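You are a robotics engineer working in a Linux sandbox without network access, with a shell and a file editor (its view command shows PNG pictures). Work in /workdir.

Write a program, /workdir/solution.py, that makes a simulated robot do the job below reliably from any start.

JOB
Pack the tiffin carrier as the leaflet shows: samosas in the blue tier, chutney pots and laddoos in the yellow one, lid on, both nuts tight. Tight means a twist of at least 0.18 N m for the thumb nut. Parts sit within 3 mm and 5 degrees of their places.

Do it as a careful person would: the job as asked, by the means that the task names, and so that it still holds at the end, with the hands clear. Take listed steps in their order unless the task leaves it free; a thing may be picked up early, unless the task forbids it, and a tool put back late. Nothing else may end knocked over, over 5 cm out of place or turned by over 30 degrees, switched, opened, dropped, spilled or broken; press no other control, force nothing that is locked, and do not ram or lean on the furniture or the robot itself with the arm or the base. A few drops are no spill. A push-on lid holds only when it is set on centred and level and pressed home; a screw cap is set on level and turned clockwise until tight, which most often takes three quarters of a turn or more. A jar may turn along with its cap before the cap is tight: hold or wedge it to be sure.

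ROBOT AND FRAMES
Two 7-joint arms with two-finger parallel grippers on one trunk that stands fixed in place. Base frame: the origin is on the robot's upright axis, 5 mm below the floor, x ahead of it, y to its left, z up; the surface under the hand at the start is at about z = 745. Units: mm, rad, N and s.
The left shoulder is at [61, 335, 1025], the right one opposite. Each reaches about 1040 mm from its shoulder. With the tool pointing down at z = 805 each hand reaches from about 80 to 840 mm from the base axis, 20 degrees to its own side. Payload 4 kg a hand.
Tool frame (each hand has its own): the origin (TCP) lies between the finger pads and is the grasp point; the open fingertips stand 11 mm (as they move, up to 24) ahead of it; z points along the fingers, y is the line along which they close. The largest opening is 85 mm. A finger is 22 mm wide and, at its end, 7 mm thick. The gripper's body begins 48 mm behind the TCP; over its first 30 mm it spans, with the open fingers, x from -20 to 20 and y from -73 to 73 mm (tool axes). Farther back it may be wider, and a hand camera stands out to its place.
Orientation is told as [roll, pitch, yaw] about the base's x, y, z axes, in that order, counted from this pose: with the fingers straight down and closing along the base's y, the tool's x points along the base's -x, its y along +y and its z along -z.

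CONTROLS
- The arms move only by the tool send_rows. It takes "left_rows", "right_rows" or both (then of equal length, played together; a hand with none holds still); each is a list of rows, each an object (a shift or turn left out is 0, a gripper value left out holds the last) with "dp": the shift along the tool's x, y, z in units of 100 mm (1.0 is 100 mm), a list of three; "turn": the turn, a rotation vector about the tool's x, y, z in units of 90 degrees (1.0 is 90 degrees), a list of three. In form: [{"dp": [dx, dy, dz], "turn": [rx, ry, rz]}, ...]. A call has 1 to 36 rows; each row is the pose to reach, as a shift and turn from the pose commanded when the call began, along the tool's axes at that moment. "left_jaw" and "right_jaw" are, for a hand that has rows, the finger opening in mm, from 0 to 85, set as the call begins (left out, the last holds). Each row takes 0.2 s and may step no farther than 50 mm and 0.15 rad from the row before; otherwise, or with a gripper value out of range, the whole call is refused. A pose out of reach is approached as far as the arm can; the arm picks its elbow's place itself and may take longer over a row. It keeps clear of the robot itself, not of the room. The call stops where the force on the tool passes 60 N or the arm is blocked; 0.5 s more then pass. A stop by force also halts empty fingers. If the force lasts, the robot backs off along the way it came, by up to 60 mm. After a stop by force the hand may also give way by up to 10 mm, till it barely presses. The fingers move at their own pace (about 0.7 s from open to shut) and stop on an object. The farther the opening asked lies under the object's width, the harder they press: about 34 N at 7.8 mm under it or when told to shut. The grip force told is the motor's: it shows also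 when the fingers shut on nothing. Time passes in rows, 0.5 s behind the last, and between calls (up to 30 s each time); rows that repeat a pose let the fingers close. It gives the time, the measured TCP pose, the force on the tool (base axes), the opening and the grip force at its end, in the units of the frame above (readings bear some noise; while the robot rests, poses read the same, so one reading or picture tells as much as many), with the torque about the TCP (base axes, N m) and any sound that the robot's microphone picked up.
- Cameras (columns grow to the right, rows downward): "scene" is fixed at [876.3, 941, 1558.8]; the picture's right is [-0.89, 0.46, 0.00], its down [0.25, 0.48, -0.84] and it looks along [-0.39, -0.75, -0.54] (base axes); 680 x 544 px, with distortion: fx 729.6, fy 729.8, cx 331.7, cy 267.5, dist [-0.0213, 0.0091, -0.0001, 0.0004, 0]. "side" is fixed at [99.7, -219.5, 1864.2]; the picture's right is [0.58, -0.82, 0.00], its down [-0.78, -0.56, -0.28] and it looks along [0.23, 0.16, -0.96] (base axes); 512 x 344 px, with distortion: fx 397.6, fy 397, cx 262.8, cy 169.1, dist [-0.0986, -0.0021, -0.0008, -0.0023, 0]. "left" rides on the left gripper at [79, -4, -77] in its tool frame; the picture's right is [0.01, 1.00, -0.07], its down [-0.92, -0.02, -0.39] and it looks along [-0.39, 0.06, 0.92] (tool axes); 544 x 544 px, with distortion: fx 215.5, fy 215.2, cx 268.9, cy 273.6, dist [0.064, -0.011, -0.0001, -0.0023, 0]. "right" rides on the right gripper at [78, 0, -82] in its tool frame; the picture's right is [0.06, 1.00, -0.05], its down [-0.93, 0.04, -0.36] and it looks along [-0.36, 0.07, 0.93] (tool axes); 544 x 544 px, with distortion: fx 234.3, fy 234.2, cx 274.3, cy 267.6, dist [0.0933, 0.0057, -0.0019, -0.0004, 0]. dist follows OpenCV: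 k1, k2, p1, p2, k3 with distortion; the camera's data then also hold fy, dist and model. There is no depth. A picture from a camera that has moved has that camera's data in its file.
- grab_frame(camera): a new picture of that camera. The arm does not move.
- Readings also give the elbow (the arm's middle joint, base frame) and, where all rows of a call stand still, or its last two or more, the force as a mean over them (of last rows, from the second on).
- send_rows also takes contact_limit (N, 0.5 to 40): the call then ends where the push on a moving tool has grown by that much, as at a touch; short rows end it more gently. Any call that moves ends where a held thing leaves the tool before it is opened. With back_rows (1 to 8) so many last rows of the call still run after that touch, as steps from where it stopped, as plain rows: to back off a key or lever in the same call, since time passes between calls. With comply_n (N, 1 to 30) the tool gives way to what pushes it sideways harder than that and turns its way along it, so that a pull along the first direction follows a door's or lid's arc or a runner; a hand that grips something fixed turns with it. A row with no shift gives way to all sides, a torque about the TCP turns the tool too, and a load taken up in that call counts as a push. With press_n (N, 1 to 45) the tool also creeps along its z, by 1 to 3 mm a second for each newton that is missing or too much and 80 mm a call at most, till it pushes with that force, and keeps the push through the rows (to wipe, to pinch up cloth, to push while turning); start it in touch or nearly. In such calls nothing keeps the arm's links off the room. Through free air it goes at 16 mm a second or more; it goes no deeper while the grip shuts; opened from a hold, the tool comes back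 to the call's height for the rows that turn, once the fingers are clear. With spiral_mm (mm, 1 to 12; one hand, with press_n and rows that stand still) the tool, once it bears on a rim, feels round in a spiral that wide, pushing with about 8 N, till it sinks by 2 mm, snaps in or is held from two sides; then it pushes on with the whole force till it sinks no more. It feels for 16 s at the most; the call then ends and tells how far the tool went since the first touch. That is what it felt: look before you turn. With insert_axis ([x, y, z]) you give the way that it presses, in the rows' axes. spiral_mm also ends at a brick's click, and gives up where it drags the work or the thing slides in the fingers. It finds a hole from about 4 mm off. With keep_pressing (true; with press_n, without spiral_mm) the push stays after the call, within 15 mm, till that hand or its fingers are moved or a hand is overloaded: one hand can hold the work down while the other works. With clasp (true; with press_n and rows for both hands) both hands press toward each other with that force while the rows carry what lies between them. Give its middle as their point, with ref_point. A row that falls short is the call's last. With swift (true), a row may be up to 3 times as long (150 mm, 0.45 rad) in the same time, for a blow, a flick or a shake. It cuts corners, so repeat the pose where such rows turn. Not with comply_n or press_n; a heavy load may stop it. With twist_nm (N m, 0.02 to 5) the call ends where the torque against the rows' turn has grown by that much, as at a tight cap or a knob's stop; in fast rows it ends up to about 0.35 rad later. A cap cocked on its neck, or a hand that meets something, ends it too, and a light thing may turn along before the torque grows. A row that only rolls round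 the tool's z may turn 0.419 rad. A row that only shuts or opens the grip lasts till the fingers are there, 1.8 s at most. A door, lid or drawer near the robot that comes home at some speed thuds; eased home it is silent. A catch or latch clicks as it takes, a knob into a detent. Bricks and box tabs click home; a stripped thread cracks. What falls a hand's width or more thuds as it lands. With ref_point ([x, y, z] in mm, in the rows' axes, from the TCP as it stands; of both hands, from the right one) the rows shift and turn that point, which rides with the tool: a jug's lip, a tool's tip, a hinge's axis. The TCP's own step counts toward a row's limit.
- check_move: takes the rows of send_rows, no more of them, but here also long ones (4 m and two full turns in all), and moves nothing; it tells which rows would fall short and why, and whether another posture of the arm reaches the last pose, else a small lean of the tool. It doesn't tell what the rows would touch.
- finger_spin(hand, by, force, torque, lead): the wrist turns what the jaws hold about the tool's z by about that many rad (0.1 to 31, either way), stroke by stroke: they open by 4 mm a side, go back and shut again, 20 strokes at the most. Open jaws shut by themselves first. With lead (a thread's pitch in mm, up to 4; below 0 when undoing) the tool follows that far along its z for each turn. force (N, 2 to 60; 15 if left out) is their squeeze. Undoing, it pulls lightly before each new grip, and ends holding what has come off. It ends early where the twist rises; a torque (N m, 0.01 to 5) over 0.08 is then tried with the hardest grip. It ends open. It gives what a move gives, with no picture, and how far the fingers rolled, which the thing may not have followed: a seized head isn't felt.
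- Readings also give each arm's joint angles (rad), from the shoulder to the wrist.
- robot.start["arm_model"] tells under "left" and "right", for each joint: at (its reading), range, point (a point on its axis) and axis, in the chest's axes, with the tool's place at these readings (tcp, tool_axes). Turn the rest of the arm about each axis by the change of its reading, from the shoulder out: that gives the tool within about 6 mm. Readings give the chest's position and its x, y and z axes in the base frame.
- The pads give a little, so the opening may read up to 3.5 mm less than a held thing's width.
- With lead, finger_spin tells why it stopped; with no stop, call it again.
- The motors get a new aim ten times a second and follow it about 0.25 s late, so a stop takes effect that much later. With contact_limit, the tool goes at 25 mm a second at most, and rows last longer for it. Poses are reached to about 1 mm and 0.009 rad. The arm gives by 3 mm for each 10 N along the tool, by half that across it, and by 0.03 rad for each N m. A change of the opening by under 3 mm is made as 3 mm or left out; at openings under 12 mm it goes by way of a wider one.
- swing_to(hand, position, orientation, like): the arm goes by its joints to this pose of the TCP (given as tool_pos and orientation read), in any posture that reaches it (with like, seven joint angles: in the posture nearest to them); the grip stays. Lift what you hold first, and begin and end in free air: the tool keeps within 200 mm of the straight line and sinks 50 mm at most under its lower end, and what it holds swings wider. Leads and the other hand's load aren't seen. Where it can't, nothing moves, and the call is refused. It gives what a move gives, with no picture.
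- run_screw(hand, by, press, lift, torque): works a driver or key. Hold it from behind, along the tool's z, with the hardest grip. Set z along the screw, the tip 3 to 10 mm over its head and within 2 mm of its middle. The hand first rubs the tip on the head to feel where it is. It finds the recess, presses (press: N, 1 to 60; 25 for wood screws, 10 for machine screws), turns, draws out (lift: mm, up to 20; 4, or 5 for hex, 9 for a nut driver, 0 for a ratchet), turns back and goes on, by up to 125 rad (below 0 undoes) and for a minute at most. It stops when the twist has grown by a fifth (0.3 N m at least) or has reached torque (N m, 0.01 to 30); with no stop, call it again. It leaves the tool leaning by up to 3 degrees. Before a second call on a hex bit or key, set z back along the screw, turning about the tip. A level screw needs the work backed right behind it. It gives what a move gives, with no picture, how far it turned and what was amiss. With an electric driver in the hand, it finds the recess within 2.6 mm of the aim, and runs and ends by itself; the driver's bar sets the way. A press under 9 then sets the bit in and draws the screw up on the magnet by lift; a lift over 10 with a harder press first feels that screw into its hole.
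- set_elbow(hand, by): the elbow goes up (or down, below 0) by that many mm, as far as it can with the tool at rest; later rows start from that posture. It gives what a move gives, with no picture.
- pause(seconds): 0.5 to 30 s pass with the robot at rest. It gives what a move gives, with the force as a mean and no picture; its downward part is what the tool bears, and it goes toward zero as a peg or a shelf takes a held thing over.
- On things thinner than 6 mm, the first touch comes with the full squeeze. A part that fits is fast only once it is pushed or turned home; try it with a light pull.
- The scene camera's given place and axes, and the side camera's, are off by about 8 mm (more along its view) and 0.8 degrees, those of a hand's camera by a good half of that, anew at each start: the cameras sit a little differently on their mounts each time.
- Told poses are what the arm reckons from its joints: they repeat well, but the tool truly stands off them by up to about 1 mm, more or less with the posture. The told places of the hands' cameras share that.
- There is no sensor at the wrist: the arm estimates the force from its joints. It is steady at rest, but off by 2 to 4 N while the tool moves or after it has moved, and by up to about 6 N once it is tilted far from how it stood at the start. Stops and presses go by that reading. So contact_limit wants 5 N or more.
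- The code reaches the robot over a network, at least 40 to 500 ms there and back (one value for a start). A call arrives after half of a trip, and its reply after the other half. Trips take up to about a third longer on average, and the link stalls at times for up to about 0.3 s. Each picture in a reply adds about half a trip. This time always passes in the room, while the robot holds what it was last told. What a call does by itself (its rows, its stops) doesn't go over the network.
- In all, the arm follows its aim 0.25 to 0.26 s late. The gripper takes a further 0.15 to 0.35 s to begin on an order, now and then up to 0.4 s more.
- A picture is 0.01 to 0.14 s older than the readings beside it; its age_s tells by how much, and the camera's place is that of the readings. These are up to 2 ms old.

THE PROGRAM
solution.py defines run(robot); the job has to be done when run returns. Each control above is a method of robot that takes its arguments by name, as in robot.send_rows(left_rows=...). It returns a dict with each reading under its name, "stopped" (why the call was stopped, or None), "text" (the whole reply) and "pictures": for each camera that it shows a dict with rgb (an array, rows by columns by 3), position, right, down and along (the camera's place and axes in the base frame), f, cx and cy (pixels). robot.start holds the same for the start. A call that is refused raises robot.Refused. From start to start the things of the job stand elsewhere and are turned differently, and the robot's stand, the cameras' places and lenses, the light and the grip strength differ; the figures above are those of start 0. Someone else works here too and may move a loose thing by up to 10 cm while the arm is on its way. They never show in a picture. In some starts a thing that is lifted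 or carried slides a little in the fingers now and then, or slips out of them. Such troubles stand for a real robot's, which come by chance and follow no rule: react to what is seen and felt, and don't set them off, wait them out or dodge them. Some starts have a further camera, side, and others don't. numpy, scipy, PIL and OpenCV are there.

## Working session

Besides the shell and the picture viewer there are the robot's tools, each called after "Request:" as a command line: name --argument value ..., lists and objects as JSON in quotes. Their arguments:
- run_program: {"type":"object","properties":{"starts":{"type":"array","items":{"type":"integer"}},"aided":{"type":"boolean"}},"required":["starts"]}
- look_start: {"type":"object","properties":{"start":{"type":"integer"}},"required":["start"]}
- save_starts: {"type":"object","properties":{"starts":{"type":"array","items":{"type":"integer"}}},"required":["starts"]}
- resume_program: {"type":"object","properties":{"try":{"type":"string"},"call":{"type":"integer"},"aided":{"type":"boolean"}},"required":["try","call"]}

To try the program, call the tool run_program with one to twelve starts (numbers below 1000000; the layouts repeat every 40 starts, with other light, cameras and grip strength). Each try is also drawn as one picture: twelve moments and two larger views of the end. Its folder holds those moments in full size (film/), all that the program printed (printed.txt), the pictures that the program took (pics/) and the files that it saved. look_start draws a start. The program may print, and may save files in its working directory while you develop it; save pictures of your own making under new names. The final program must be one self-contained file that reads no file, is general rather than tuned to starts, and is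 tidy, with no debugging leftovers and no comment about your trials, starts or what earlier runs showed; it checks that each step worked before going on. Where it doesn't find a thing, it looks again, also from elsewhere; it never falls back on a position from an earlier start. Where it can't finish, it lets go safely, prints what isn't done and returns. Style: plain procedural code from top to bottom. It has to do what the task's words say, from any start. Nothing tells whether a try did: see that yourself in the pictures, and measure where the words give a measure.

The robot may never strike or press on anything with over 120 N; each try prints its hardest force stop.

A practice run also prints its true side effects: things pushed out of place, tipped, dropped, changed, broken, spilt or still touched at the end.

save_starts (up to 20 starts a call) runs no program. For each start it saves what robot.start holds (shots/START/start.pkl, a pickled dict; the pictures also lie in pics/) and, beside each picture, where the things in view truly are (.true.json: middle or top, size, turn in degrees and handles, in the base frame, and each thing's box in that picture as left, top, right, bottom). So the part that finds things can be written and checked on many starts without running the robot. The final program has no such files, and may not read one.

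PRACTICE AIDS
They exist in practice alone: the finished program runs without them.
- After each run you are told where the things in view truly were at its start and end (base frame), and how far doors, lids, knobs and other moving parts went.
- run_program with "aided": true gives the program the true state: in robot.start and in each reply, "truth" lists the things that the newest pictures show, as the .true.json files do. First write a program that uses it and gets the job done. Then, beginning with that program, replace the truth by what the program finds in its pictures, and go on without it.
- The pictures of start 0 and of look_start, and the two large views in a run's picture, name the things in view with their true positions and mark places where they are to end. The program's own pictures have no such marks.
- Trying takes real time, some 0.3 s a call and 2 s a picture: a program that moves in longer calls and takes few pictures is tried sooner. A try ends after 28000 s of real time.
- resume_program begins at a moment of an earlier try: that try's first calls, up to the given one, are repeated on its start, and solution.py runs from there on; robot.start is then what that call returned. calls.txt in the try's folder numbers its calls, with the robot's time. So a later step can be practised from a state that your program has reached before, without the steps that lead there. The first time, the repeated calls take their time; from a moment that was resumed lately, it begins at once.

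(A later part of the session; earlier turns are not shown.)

```bash
cd /workdir && cat src/b_shapes.py src/c_vision.py
```

```text
# ---------------------------------------------------------------- the parts' shapes

BOARD_THICKNESS = 8.0
ROD_SPAN, ROD_TOP = 86.0, 105.6
TIER_RADIUS, TIER_INSIDE, TIER_HEIGHT, TIER_FLOOR, DIVIDER_TOP = 75.4, 71.6, 39.8, 4.1, 16.6
QUARTER_RADIUS = {"samosa": 42.2, "pot": 43.35, "laddoo": 43.0}
SEAT = {"frame": 0.0, "blue": 7.2, "yellow": 47.0, "lid": 86.7, "nut": 92.4}
EAR_UNDERSIDE = {"blue": 28.2, "yellow": 28.2, "lid": 0.0}
COUNT = {"blue": 1, "yellow": 1, "lid": 1, "frame": 1, "pot": 2, "samosa": 4, "laddoo": 2, "nut": 2}
TIERS = ("blue", "yellow")
SOFT = ("samosa", "laddoo")
DELICATE = SOFT + ("pot",)
SMALL = ("samosa", "pot", "laddoo", "nut")
LARGE = ("blue", "yellow", "lid", "frame")
CONTENTS = {"frame": (), "blue": ("samosa",), "yellow": ("pot", "laddoo"), "lid": ("nut",)}

WARM = np.array([0.7, 0.3, -1.0], np.float32)
GREEN = np.array([-1.6, 2.0, -0.4], np.float32)
BLUE = np.array([-1.0, 0.0, 1.0], np.float32)
BRASS = np.array([0.7, 0.3, -0.75], np.float32)
DARK = np.full(3, -0.6, np.float32)


def lathe(profile, x=0.0, y=0.0, sides=36):
    a = np.arange(sides) * 2 * np.pi / sides
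    return np.vstack([np.c_[x + r * np.cos(a), y + r * np.sin(a), np.full(sides, z)] for r, z in profile])


def box(x, y, z):
    return np.array([[a, b, c] for a in x for b in y for c in z], float)


def tier_shape(colour, rings):
    parts = [(lathe([(TIER_RADIUS, 1), (TIER_RADIUS, TIER_HEIGHT)], sides=90), colour),
             (box((-70, 70), (-1.8, 1.8), (TIER_FLOOR, DIVIDER_TOP)), -colour),
             (box((-1.8, 1.8), (-70, 70), (TIER_FLOOR, DIVIDER_TOP)), -colour)]
    surface = [lathe([(TIER_RADIUS, TIER_HEIGHT), (TIER_INSIDE, TIER_HEIGHT)], sides=72),
               np.linspace([-70, 0, DIVIDER_TOP], [70, 0, DIVIDER_TOP], 36),
               np.linspace([0, -70, DIVIDER_TOP], [0, 70, DIVIDER_TOP], 36)]
    for side in (-1, 1):
        ear = lathe([(11.3, 37.8)], side * ROD_SPAN)
        parts += [(ear, None), (lathe([(3.5, 37.8)], side * ROD_SPAN), None)]
        surface.append(ear[::3])
        if rings:
            parts.append((lathe([(23.8, TIER_FLOOR), (23.8, 13)], side * 30.65, side * 30.65), -colour))
    return SimpleNamespace(parts=parts, surface=np.vstack(surface), radius=TIER_RADIUS, height=TIER_HEIGHT,
                           waist=25.0, period=np.pi)


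def frame_shape():
    parts = [(lathe([(75.5, SEAT["blue"])], sides=90), None)]
    surface = [parts[0][0]]
    for side in (-1, 1):
        x = side * ROD_SPAN
        parts += [(box((side * 75, side * 96), (-9.6, 9.6), (SEAT["blue"],)), None),
                  (lathe([(2.7, SEAT["blue"]), (2.7, ROD_TOP)], x, sides=18), None)]
        surface += [parts[-2][0], lathe([(2.9, z) for z in (30, 55, 80, ROD_TOP)], x, sides=6)]
    return SimpleNamespace(parts=parts, surface=np.vstack(surface), radius=75.5, height=SEAT["blue"],
                           waist=SEAT["blue"], period=np.pi)


def lid_shape():
    handle = lathe([(6.35, -22.65), (6.35, 22.65)], sides=18)[:, [0, 2, 1]] + 32.3 * UP
    parts = [(lathe([(75.2, 5.65)], sides=90), None), (handle, DARK)]
    surface = [parts[0][0], box((-5, 5), np.linspace(-34, 34, 9), (38,))]
    for side in (-1, 1):
        ear = lathe([(11.3, 5.65)], side * ROD_SPAN)
        parts += [(ear, None), (lathe([(3.5, 5.65)], side * ROD_SPAN), None)]
        surface.append(ear[::3])
    return SimpleNamespace(parts=parts, surface=np.vstack(surface), radius=75.2, height=5.65, waist=5.65,
                           period=np.pi)


def samosa_shape():
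    layers = [np.vstack([lathe([(r, z)], *core * heading(a)[:2], sides=18) for a in np.radians([0, 120, 240])])
              for core, r, z in ((17.5, 1.7, 0), (22.5, 5.1, 8.7), (22.5, 5.1, 12.0), (17.5, 1.7, 20.7))]
    corners = np.linspace(layers[2][::3], layers[3][::3], 5).reshape(-1, 3)
    surface = np.vstack([corners, lathe([(16.5, 12), (10, 20.7)], sides=6)])
    return SimpleNamespace(parts=[(np.vstack(layers), WARM)], surface=surface, radius=20.0, height=20.7,
                           waist=10.4, period=2 * np.pi / 3)


def round_shape(profile, colour, waist):
    return SimpleNamespace(parts=[(lathe(profile), colour)], surface=lathe(profile, sides=14),
                           radius=max(profile)[0], height=profile[-1][1], waist=waist, period=0.0)


def nut_shape():
    shape = round_shape([(12.8, 0), (12.8, 14)], BRASS, 12.0)
    shape.parts = [(lathe([(12.8, 14)]), BRASS), (lathe([(2.9, 14)]), DARK)]
    return shape


# parts: convex pieces whose outlines show in pictures, each with the colour that marks its inside;
# surface: points that the gripper has to keep clear of; period: the turn after which it looks alike.
SHAPES = {
    "blue": tier_shape(BLUE, rings=False),
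    "yellow": tier_shape(WARM, rings=True),
    "frame": frame_shape(),
    "lid": lid_shape(),
    "samosa": samosa_shape(),
    "pot": round_shape([(18.4, 0), (19.4, 2), (20.7, 26), (20.7, 30.2), (19.6, 31.4)], GREEN, 18.0),
    "laddoo": round_shape([(9.7, 0), (15.1, 5.2), (17.6, 13.6), (15.4, 23.2), (8.5, 29.7), (2, 30.9)], WARM, 14.5),
    "nut": nut_shape(),
}


def make_thing(kind, p, R):
    return SimpleNamespace(kind=kind, p=np.array(p, float), R=np.array(R, float), score=0.0, packed=False, tries=0)


def at(thing, local):
    """Points of a thing's nominal shape in the base frame."""
    return thing.p + state.scale * np.asarray(local, float) @ thing.R.T


def middle(thing):
    return at(thing, SHAPES[thing.kind].waist * UP)


def turned(thing, vector):
    """A copy of a thing, turned about its middle."""
    copy = make_thing(thing.kind, thing.p, rotation(vector) @ thing.R)
    copy.p += middle(thing) - middle(copy)
    return copy


def lowest(thing):
    shape = SHAPES[thing.kind]
    return min(thing.p[2], at(thing, np.vstack([shape.parts[0][0], shape.surface]))[:, 2].min())


def tilt(thing):
    return norm(lean_of(thing.R[:, 2]))


def apart(p, q):
    """The distance as seen from above."""
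    return norm((p - q)[..., :2])


def the(kind):
    return next(t for t in state.things if t.kind == kind)


def fingertip(opening):
    """How far the fingertips stand ahead of the TCP."""
    return np.interp(opening, [12, 26, 36, 45, 55, 70, 85], [24, 23.6, 22.8, 21.7, 19.8, 15.9, 10.7])


# ---------------------------------------------------------------- pictures

def make_picture(hand, data, tool, opening):
    """A white-balanced picture with its camera and a mask of what the gripper leaves free."""
    image = data["rgb"].astype(np.float32)
    if hand not in state.white:
        pixels = image[:300:4, ::4].reshape(-1, 3) + 1
        state.white[hand] = np.median(pixels / pixels.mean(1, keepdims=True), 0)
    pic = SimpleNamespace(hand=hand, data=data, image=cv2.GaussianBlur(image / state.white[hand], (0, 0), 0.7),
                          free=np.ones(image.shape[:2], np.uint8), tcp=tool[0],
                          arm=spin(bearing(tool[0] - SHOULDER[hand])))
    mount_camera(pic)
    p, R = tool
    tip, half = fingertip(opening), opening / 2
    for side in (-1, 1):
        finger = np.vstack([box((-12, 12), (half - 0.5, half + 9), (tip + 2,)),
                            box((-14, 14), (half - 0.5, half + 17), (tip - 40,))])
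        link = np.vstack([box((-16, 16), (half + 8, half + 32), (tip - 34,)), box((-20, 20), (5, 85), (-55,))])
        for piece in (finger, link):
            blank_out(pic, p + (piece * [1, side, 1]) @ R.T)
    pic.free[int(project(pic, p + R @ [0, 0, -28])[1]):] = 0
    pic.free[:4] = pic.free[:, :4] = pic.free[:, -4:] = 0
    return pic


def mount_camera(pic):
    """Sets the camera's place: the told one, corrected for the errors of its mount and of the arm."""
    mount_shift, mount_turn, arm_shift, arm_turn = state.correction[pic.hand]
    told = np.array([pic.data["right"], pic.data["down"], pic.data["along"]], float)
    sag = rotation(pic.arm @ arm_turn)
    pic.position = pic.tcp + arm_shift + sag @ (pic.data["position"] + mount_shift @ told - pic.tcp)
    pic.axes = rotation(mount_turn).T @ told @ sag.T


def project(pic, points):
    q = (points - pic.position) @ pic.axes.T
    depth = np.maximum(q[..., 2], 0.4 * norm(q[..., :2]) + 1e-6)
    x, y = q[..., 0] / depth, q[..., 1] / depth
    k1, k2, p1, p2, k3 = pic.data["dist"]
    r = x * x + y * y
    gain = 1 + np.polyval([k3, k2, k1, 0], np.minimum(r, 3.0))
    u = x * gain + 2 * p1 * x * y + p2 * (r + 2 * x * x)
    v = y * gain + p1 * (r + 2 * y * y) + 2 * p2 * x * y
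    return np.stack([pic.data["f"] * u + pic.data["cx"], pic.data["fy"] * v + pic.data["cy"]], -1)


def blank_out(pic, points):
    cv2.fillConvexPoly(pic.free, cv2.convexHull(project(pic, points).round().astype(np.int32)), 0)


def sample(image, pixels, interpolation):
    pixels = pixels.astype(np.float32)
    return cv2.remap(image, pixels[..., 0], pixels[..., 1], interpolation)


def in_view(pic, points):
    rays = points - pic.position
    free = sample(pic.free, np.array(project(pic, points), ndmin=3), cv2.INTER_NEAREST).reshape(points.shape[:-1])
    return (free > 0) & (rays @ pic.axes[2] > 0.55 * norm(rays))


def hidden_by(cover, pic, points):
    """Which points a tier's wall or the lid hides from the camera."""
    height = SHAPES[cover.kind].height
    q = (points - cover.p) @ cover.R / state.scale
    ray = (pic.position - points) @ cover.R
    ray = ray[:, :2] / np.maximum(ray[:, 2:], 1)
    low, high = np.maximum(-q[:, 2], 0), height - q[:, 2]
    nearest = np.clip(-(q[:, :2] * ray).sum(1) / ((ray * ray).sum(1) + 1e-9), low, high)
    behind = norm(q[:, :2] + ray * nearest[:, None]) < TIER_RADIUS - 1
    if cover.kind in TIERS:
        inside = (norm(q[:, :2]) < TIER_INSIDE + 1) & (q[:, 2] > 0)
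        behind = np.where(inside, norm(q[:, :2] + ray * high[:, None]) > TIER_INSIDE - 1, behind)
    return behind & (high > 0.5)


# ---------------------------------------------------------------- fitting shapes to edges

def outline(thing, pic):
    """The visible points of a thing's outlines, their outward normals in the picture and their parts."""
    points, normals, parts = [], [], []
    for number, (local, _) in enumerate(SHAPES[thing.kind].parts):
        corners = at(thing, local)
        pixels = project(pic, corners)
        i = cv2.convexHull(pixels.astype(np.float32), returnPoints=False)[:, 0]
        j = np.roll(i, -1)
        sides = pixels[j] - pixels[i]
        lengths = norm(sides) + 1e-9
        ends = np.cumsum(lengths)
        count = int(np.clip(ends[-1] / 3, 6 if number else 20, 60 if number else 120))
        along = (np.arange(count) + 0.5) * ends[-1] / count
        k = np.searchsorted(ends, along)
        share = ((ends[k] - along) / lengths[k])[:, None]
        points.append(corners[i[k]] * share + corners[j[k]] * (1 - share))
        normals.append(sides[k, ::-1] * [1, -1] / lengths[k, None])
        parts.append(np.full(count, number))
    points, normals, parts = np.vstack(points), np.vstack(normals), np.concatenate(parts)
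    seen = in_view(pic, points)
    for cover in [thing] + [t for t in state.things if t.kind != thing.kind and t is not state.held]:
        if cover.kind in TIERS + ("lid",) and apart(cover.p, thing.p) < 250:
            seen &= ~hidden_by(cover, pic, points)
    return points[seen], normals[seen], parts[seen]


def find_edges(thing, pic, reach):
    """Looks across the outlines for edges. Gives points, normals, parts, offsets in px and which were found."""
    points, normals, parts = outline(thing, pic)
    if not len(points):
        return points, normals, parts, np.zeros(0), np.zeros(0, bool)
    steps = np.arange(-np.ceil(2 * reach) - 2, np.ceil(2 * reach) + 3) / 2
    profile = sample(pic.image, project(pic, points)[:, None] + steps[:, None] * normals[:, None], cv2.INTER_CUBIC)
    change = profile[:, :-2] - profile[:, 2:]
    strength = norm(change)
    on_its_own_colour = thing.kind in ("samosa", "laddoo", "nut") and any(
        t.kind == "yellow" and apart(t.p, thing.p) < TIER_RADIUS for t in state.things)
    for number, (_, colour) in enumerate(SHAPES[thing.kind].parts):
        if colour is not None and not on_its_own_colour:
            strength[parts == number] = change[parts == number] @ colour
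    rows = np.arange(len(points))
    peaks = (strength[:, 1:-1] >= strength[:, :-2]) & (strength[:, 1:-1] >= strength[:, 2:])
    k = np.argmax(strength[:, 1:-1] * peaks * (1 - 0.4 * (steps[2:-2] / steps[-3]) ** 2), 1)
    before, peak, after = strength[rows, k], strength[rows, k + 1], strength[rows, k + 2]
    found = peaks[rows, k] & (peak > 4.5)
    offsets = steps[k + 2] + found * 0.25 * (before - after) / np.minimum(before - 2 * peak + after, -1e-6)
    return points, normals, parts, offsets, found


def pixels_per_mm(pic, point):
    return pic.data["f"] / max((point - pic.position) @ pic.axes[2], 40)


def shows(pic, thing):
    return in_view(pic, at(thing, SHAPES[thing.kind].parts[0][0])).mean() > 0.25


def edge_equations(thing, pic, reach):
    """The edges' offsets, and how they change with the thing's pose, the scale and the camera's corrections."""
    reach = max(1.5, reach * pixels_per_mm(pic, thing.p))
    points, normals, _, offsets, found = find_edges(thing, pic, reach)
    points, normals = points[found], normals[found]
    slope = ((project(pic, points + 0.1 * np.eye(3)[:, None]) - project(pic, points)) * normals).sum(2).T / 0.1
    jacobian = np.c_[slope, np.cross(points - middle(thing), slope), (slope * (points - thing.p)).sum(1),
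                     -slope @ pic.axes.T, -np.cross(points - pic.position, slope) @ pic.axes.T,
                     -slope, -np.cross(points - pic.tcp, slope) @ pic.arm]
    return jacobian, offsets[found], max(0.4, reach / 4)


def fit(things, pics, reaches, shift=(20, 20, 5), tipping=1e-4, turning=0.5, calibrate=False):
    """Moves the things onto their edges, searched for within each of the reaches (mm) in turn.

    shift, tipping and turning say how far the given poses may be off. With calibrate, the parts'
    scale and the cameras' corrections are adjusted too.
    """
    n = 6 * len(things)
    shared = np.r_[0.03, np.tile([4, 4, 8, 0.01, 0.01, 0.01, 0.8, 0.8, 0.8, 0.003, 0.003, 1e-5], 2)]
    own = [[*shift, tipping, tipping, turning if SHAPES[t.kind].period else 1e-4] for t in things]
    spread = np.r_[np.ravel(own), shared * (1 if calibrate else 1e-6)]
    total = np.zeros(len(spread))
    pairs = [(np.r_[6 * i:6 * i + 6, n, n + 1 + 12 * HANDS.index(pic.hand) + np.arange(12)], t, pic)
             for i, t in enumerate(things) for pic in pics if shows(pic, t)]
    for reach in reaches:
        blocks = [(columns, *edge_equations(t, pic, reach)) for columns, t, pic in pairs]
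        step = np.zeros(len(spread))
        for softening in (3, 2, 1.4, 1, 1):
            lhs, rhs = np.diag(spread ** -2.0), -total / spread ** 2
            for columns, jacobian, offsets, width in blocks:
                weighted = jacobian.T / (1 + ((offsets - jacobian @ step[columns]) / (width * softening)) ** 2)
                weighted /= (2 * width) ** 2
                lhs[np.ix_(columns, columns)] += weighted @ jacobian
                rhs[columns] += weighted @ offsets
            step = spread * np.linalg.solve(lhs * np.outer(spread, spread), rhs * spread)
        total += step
        for thing, change in zip(things, step[:n].reshape(-1, 6)):
            centre = middle(thing) + change[:3]
            thing.R = rotation(change[3:]) @ thing.R
            thing.p = thing.p + centre - middle(thing)
        if calibrate:
            state.scale *= 1 + step[n]
            for hand, change in zip(HANDS, step[n + 1:].reshape(2, 4, 3)):
                state.correction[hand] += change
            for pic in pics:
                mount_camera(pic)


def agreement(thing, pics, slack=0.7, details=True):
    """The share of a thing's visible outlines that lie on edges; its body and its details count alike."""
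    hits, counts = np.zeros(2), np.zeros(2)
    for pic in pics:
        if shows(pic, thing):
            width = max(0.8, slack * pixels_per_mm(pic, thing.p))
            _, _, parts, offsets, found = find_edges(thing, pic, 2 * width)
            detail = parts > 0
            hits += np.bincount(detail, found * np.exp(-0.5 * (offsets / width) ** 2), 2)
            counts += np.bincount(detail, minlength=2)
    return (hits / np.maximum(counts, (20, 6)))[:len(SHAPES[thing.kind].parts) if details else 1].mean()


# ---------------------------------------------------------------- finding things

MAP_STEP = 2.0
WORK_MIDDLE, WORK_EXTENT = (550.0, 0.0), (420.0, 680.0)
GOOD_FIT = {"blue": 0.5, "yellow": 0.5, "frame": 0.45, "lid": 0.55, "samosa": 0.6, "pot": 0.55, "laddoo": 0.55,
            "nut": 0.55}


def disc(radius, size):
    y, x = np.mgrid[-size:size + 1, -size:size + 1]
    return np.clip(radius - np.hypot(x, y) + 0.5, 0, 1).astype(np.float32)


def likeness(kind, pics, grid):
    """For each point of a level grid, how much it looks like the middle of such a thing."""
    colour = SHAPES[kind].parts[0][1]
    radius = SHAPES[kind].radius * state.scale / MAP_STEP
    size = int(1.3 * radius) + 6
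    total, views = 0, 0
    for pic in pics:
        steepness = (pic.position[2] - grid[..., 2]) / norm(pic.position - grid)
        seen = cv2.erode(in_view(pic, grid).astype(np.float32), np.ones((3, 3))) * steepness ** 8
        plan = sample(pic.image, project(pic, grid), cv2.INTER_LINEAR)
        if colour is None:
            down, across = np.gradient(plan.mean(2))
            edge = across + 1j * down
            total = total + seen * edge ** 2 / (np.abs(edge) ** 2 + 9)
        else:
            total = total + seen * np.clip(plan @ colour / (plan.max(2) + 15), 0, 0.5) * 2
        views = views + seen
    mean = total / np.maximum(views, 0.02)
    if colour is None:
        y, x = np.mgrid[-size:size + 1, -size:size + 1]
        ring = disc(radius + 1.5, size) - disc(radius - 1.5, size)
        ring = ring / ring.sum() * np.exp(2j * np.arctan2(y, x))
        return 2 * (cv2.filter2D(mean.real, -1, ring.real) + cv2.filter2D(mean.imag, -1, ring.imag))
    inner = disc(radius, size)
    ring = disc(1.3 * radius + 5, size) - disc(1.3 * radius, size)
    return cv2.filter2D(mean, -1, inner / inner.sum() - (kind not in LARGE) * ring / ring.sum())


def candidates(kind, pics, centre, extent, most):
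    """The likeliest places of such things, within extent of a centre and at its height."""
    if not pics:
        return []
    xs, ys = (np.arange(-e, e, MAP_STEP) + c for c, e in zip(centre, extent))
    lift = SHAPES[kind].waist * state.scale
    grid = np.stack(np.broadcast_arrays(xs[None], ys[:, None], centre[2] + lift), -1)
    value = likeness(kind, pics, grid).astype(np.float32)
    peaks = (value >= cv2.dilate(value, np.ones((17, 17)))) & (value > 0.18)
    return (grid[peaks] - lift * UP)[np.argsort(-value[peaks])[:most]]


def nearest_pictures(thing, pics):
    return sorted((pic for pic in pics if shows(pic, thing)), key=lambda pic: norm(pic.position - thing.p))[:6]


def refined(guess, pics):
    """A fitted and scored copy of a guess. It stands level unless leaning fits clearly better; a laddoo keeps its lie."""
    pics = nearest_pictures(guess, pics)
    upside_down = guess.kind == "pot" and guess.R[2, 2] < 0
    level = turned(guess, -lean_of(guess.R[:, 2] * (-1 if upside_down else 1)) * (guess.kind != "laddoo"))
    fit([level], pics, (8, 5, 3, 2, 1.5))
    if level.kind == "frame":
        fit_rods(level, pics, 20)
    level.score = agreement(level, pics)
    if level.score > 0.88 or (level.score < 0.15 and tilt(guess) < 0.05) or level.kind in ("frame", "laddoo"):
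        return level
    leaning = make_thing(guess.kind, *((guess.p, guess.R) if tilt(guess) > 0.05 else (level.p, level.R)))
    fit([leaning], pics, (8, 5, 3, 2, 1.5), shift=(20, 20, 20), tipping=0.3)
    leaning.score = agreement(leaning, pics)
    return leaning if leaning.score > level.score + 0.08 and tilt(leaning) > 0.04 else level


def fit_rods(frame, pics, play):
    """Fits the frame after a fine search over its turn, since one side of a rod looks like the other."""
    guesses = [make_thing("frame", frame.p, spin(a) @ frame.R) for a in np.linspace(-1, 1, 17) * min(play, 6) / ROD_SPAN]
    frame.R = max(guesses, key=lambda t: agreement(t, pics)).R
    fit([frame], pics, (1.5, 1, 1), shift=(play, play, play), turning=play / ROD_SPAN)


def fitted_at(kind, p, pics):
    """Fits a thing that stands near p, turned in any way."""
    period = SHAPES[kind].period
    turns = np.arange(0, period, 0.06 if kind in LARGE else 0.26) if period else [0.0]
    guesses = [make_thing(kind, p, spin(a)) for a in turns]
    near = nearest_pictures(guesses[0], pics)[:3]
    return refined(max(guesses, key=lambda t: agreement(t, near, 2.5)), pics)


def overlaps(a, b):
    """Whether a would fill the same room as b. A small thing may lie in a large one, and any thing on what is packed."""
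    if (a.kind in LARGE) != (b.kind in LARGE):
        small, large = (b, a) if a.kind in LARGE else (a, b)
        distance, height = apart(small.p, large.p), small.p[2] - large.p[2]
        in_wall = large.kind in TIERS and abs(distance - TIER_RADIUS) < 10 and height < 30
        return not small.packed and (in_wall or (distance < TIER_RADIUS and height < -2.5))
    if b.kind in LARGE and b.packed:
        return apart(a.p, b.p) < 50 and a.p[2] < at(b, SHAPES[b.kind].height * UP)[2] - 3.5
    near = apart(middle(a), middle(b)) < 0.7 * (SHAPES[a.kind].radius + SHAPES[b.kind].radius)
    return near and abs(lowest(a) - lowest(b)) < (12 if b.packed else 25)


def sightings(kind, pics, centre, extent, most, others):
    """Well-fitting things of a kind, within extent of a centre and at its height, where no others are."""
    found = []
    for p in candidates(kind, pics, centre, extent, most):
        if not any(overlaps(make_thing(kind, p, np.eye(3)), t) for t in others):
            thing = fitted_at(kind, p, pics)
            whole = any(in_view(pic, at(thing, SHAPES[kind].parts[0][0])).mean() > 0.7 for pic in pics)
            odd = any(t.kind in TIERS and not t.packed and apart(t.p, thing.p) < TIER_RADIUS for t in others)
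            if whole and thing.score > GOOD_FIT[kind] + 0.25 * odd and -16 < lowest(thing) - state.board < 130:
                found.append(thing)
    return [thing for thing in found if not any(overlaps(thing, t) for t in others)]


def credit(thing):
    """How far a sighting is believed: less so where such a thing couldn't be taken before."""
    return thing.score - 0.3 * sum(t.kind == thing.kind and apart(t.p, thing.p) < 15 for t in state.doubted)


def detect(kinds, pics, height=0.0):
    """Adds to the known things the missing ones of these kinds that the pictures show."""
    centre = np.array([*WORK_MIDDLE, state.board + height])
    found = [thing for kind in kinds if missing(kind)
             for thing in sightings(kind, pics, centre, WORK_EXTENT, 5 if kind in LARGE else 22, state.things)]
    for thing in sorted(found, key=credit, reverse=True):
        if missing(thing.kind) and not any(overlaps(thing, t) for t in state.things):
            state.things.append(thing)


def leaning_at(kind, p, pics):
    """Fits a thing that leans steeply near p, in any way."""
    level = make_thing(kind, p, np.eye(3))
    near = nearest_pictures(level, pics)[:4]
    guesses = [turned(level, angle * heading(a)) for angle in (0.35, 0.8, 1.3) for a in np.arange(6) * np.pi / 3]
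    for guess in guesses:
        fit([guess], near, (16, 10, 6, 3), shift=(30, 30, 30), tipping=0.3)
    best = max(guesses, key=lambda t: agreement(t, near, 1.5, details=False))
    guesses = [turned(best, a * best.R[:, 2]) for a in np.arange(0, SHAPES[kind].period + 0.01, 0.06)]
    return refined(max(guesses, key=lambda t: agreement(t, near, 2.5)), pics)


def detect_leaning(kind, pics):
    """Adds a missing thing that has fallen against something, if the pictures show it."""
    places = [p for height in (15, 50, 85)
              for p in candidates(kind, pics, np.array([*WORK_MIDDLE, state.board + height]), WORK_EXTENT, 2 + 2 * COUNT[kind])]
    found = [leaning_at(kind, p, pics) for p in places if not any(overlaps(make_thing(kind, p, np.eye(3)), t) for t in state.things)]
    least = GOOD_FIT[kind] + (0.15 if kind in SOFT else 0.05)
    found = [t for t in found if t.score > least and not any(overlaps(t, other) for other in state.things)]
    if found:
        state.things.append(max(found, key=credit))


def locate(thing, pics):
    """Updates a known thing from new pictures, searching round its last place. Tells whether it was seen."""
    found = [refined(thing, pics)]
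    if found[0].score < GOOD_FIT[thing.kind] + 0.05:
        carried_along = thing.packed and thing.kind in LARGE
        others = [t for t in state.things if t is not thing and t is not state.held and not (t.packed and carried_along)]
        found += sightings(thing.kind, pics, thing.p, (220, 220), 6, others)
    best = max(found, key=lambda t: t.score)
    if best.score < GOOD_FIT[thing.kind]:
        return False
    thing.p, thing.R, thing.score = best.p, best.R, best.score
    return True


def missing(kind):
    return COUNT[kind] - sum(t.kind == kind for t in state.things)


# ---------------------------------------------------------------- how laddoos and pots lie

LADDOO_RESTS = np.radians([0, 43, 74, 102, 138, 170])


def off_floor(thing):
    """How high a thing's lowest point is over the nearest surface that could bear it."""
    floors = [at(t, TIER_FLOOR * UP)[2] for t in state.things if t.kind in TIERS and apart(t.p, thing.p) < TIER_INSIDE]
    return min((lowest(thing) - z for z in floors or (state.board, state.board - BOARD_THICKNESS)), key=abs)


def outline_misfit(thing, pics):
    """How far the edges stray from a thing's outline, in mm, whatever its place and size in each picture."""
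    errors = []
    for pic in pics:
        scale = pixels_per_mm(pic, thing.p)
        _, normals, _, offsets, found = find_edges(thing, pic, 3.5 * scale)
        if found.sum() > 25:
            terms = np.c_[normals[found], np.ones(found.sum())]
            errors.append(np.abs(offsets[found] - terms @ np.linalg.pinv(terms) @ offsets[found]).mean() / scale)
    return np.mean(errors or [1.0])


def find_lie(laddoo, pics):
    """Tells from its outlines on which of its faces a laddoo rests, and where its top points."""
    upright = turned(laddoo, -lean_of(laddoo.R[:, 2]))
    options = []
    for angle in LADDOO_RESTS:
        ways = np.linspace(0, 2 * np.pi, int(1 + 24 * np.sin(angle)), endpoint=False)
        best = min((turned(upright, angle * heading(a)) for a in ways), key=lambda t: outline_misfit(t, pics))
        best = min((turned(best, a * UP) for a in np.linspace(-0.15, 0.15, 11)), key=lambda t: outline_misfit(t, pics))
        fit([best], pics, (3, 2, 1.5))
        options.append(best)
    best = min(options, key=lambda t: outline_misfit(t, pics) + 0.025 * min(abs(off_floor(t)), 3))
    laddoo.p, laddoo.R = best.p, best.R


def find_pot_lid(pot, pics):
    """Tells which end of a pot is its lid, which is of a purer green than the cup."""
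    points = at(pot, lathe([(8, SHAPES["pot"].height)], sides=8))
    colours = [np.median(sample(pic.image, project(pic, points)[None], cv2.INTER_LINEAR)[0], 0)
               for pic in pics if in_view(pic, points).all()]
    if colours and all(red > 0.7 * green for red, green, _ in colours):
        other_way = refined(make_thing("pot", points.mean(0), pot.R * [1, -1, -1]), pics)
        pot.p, pot.R = other_way.p, other_way.R
```

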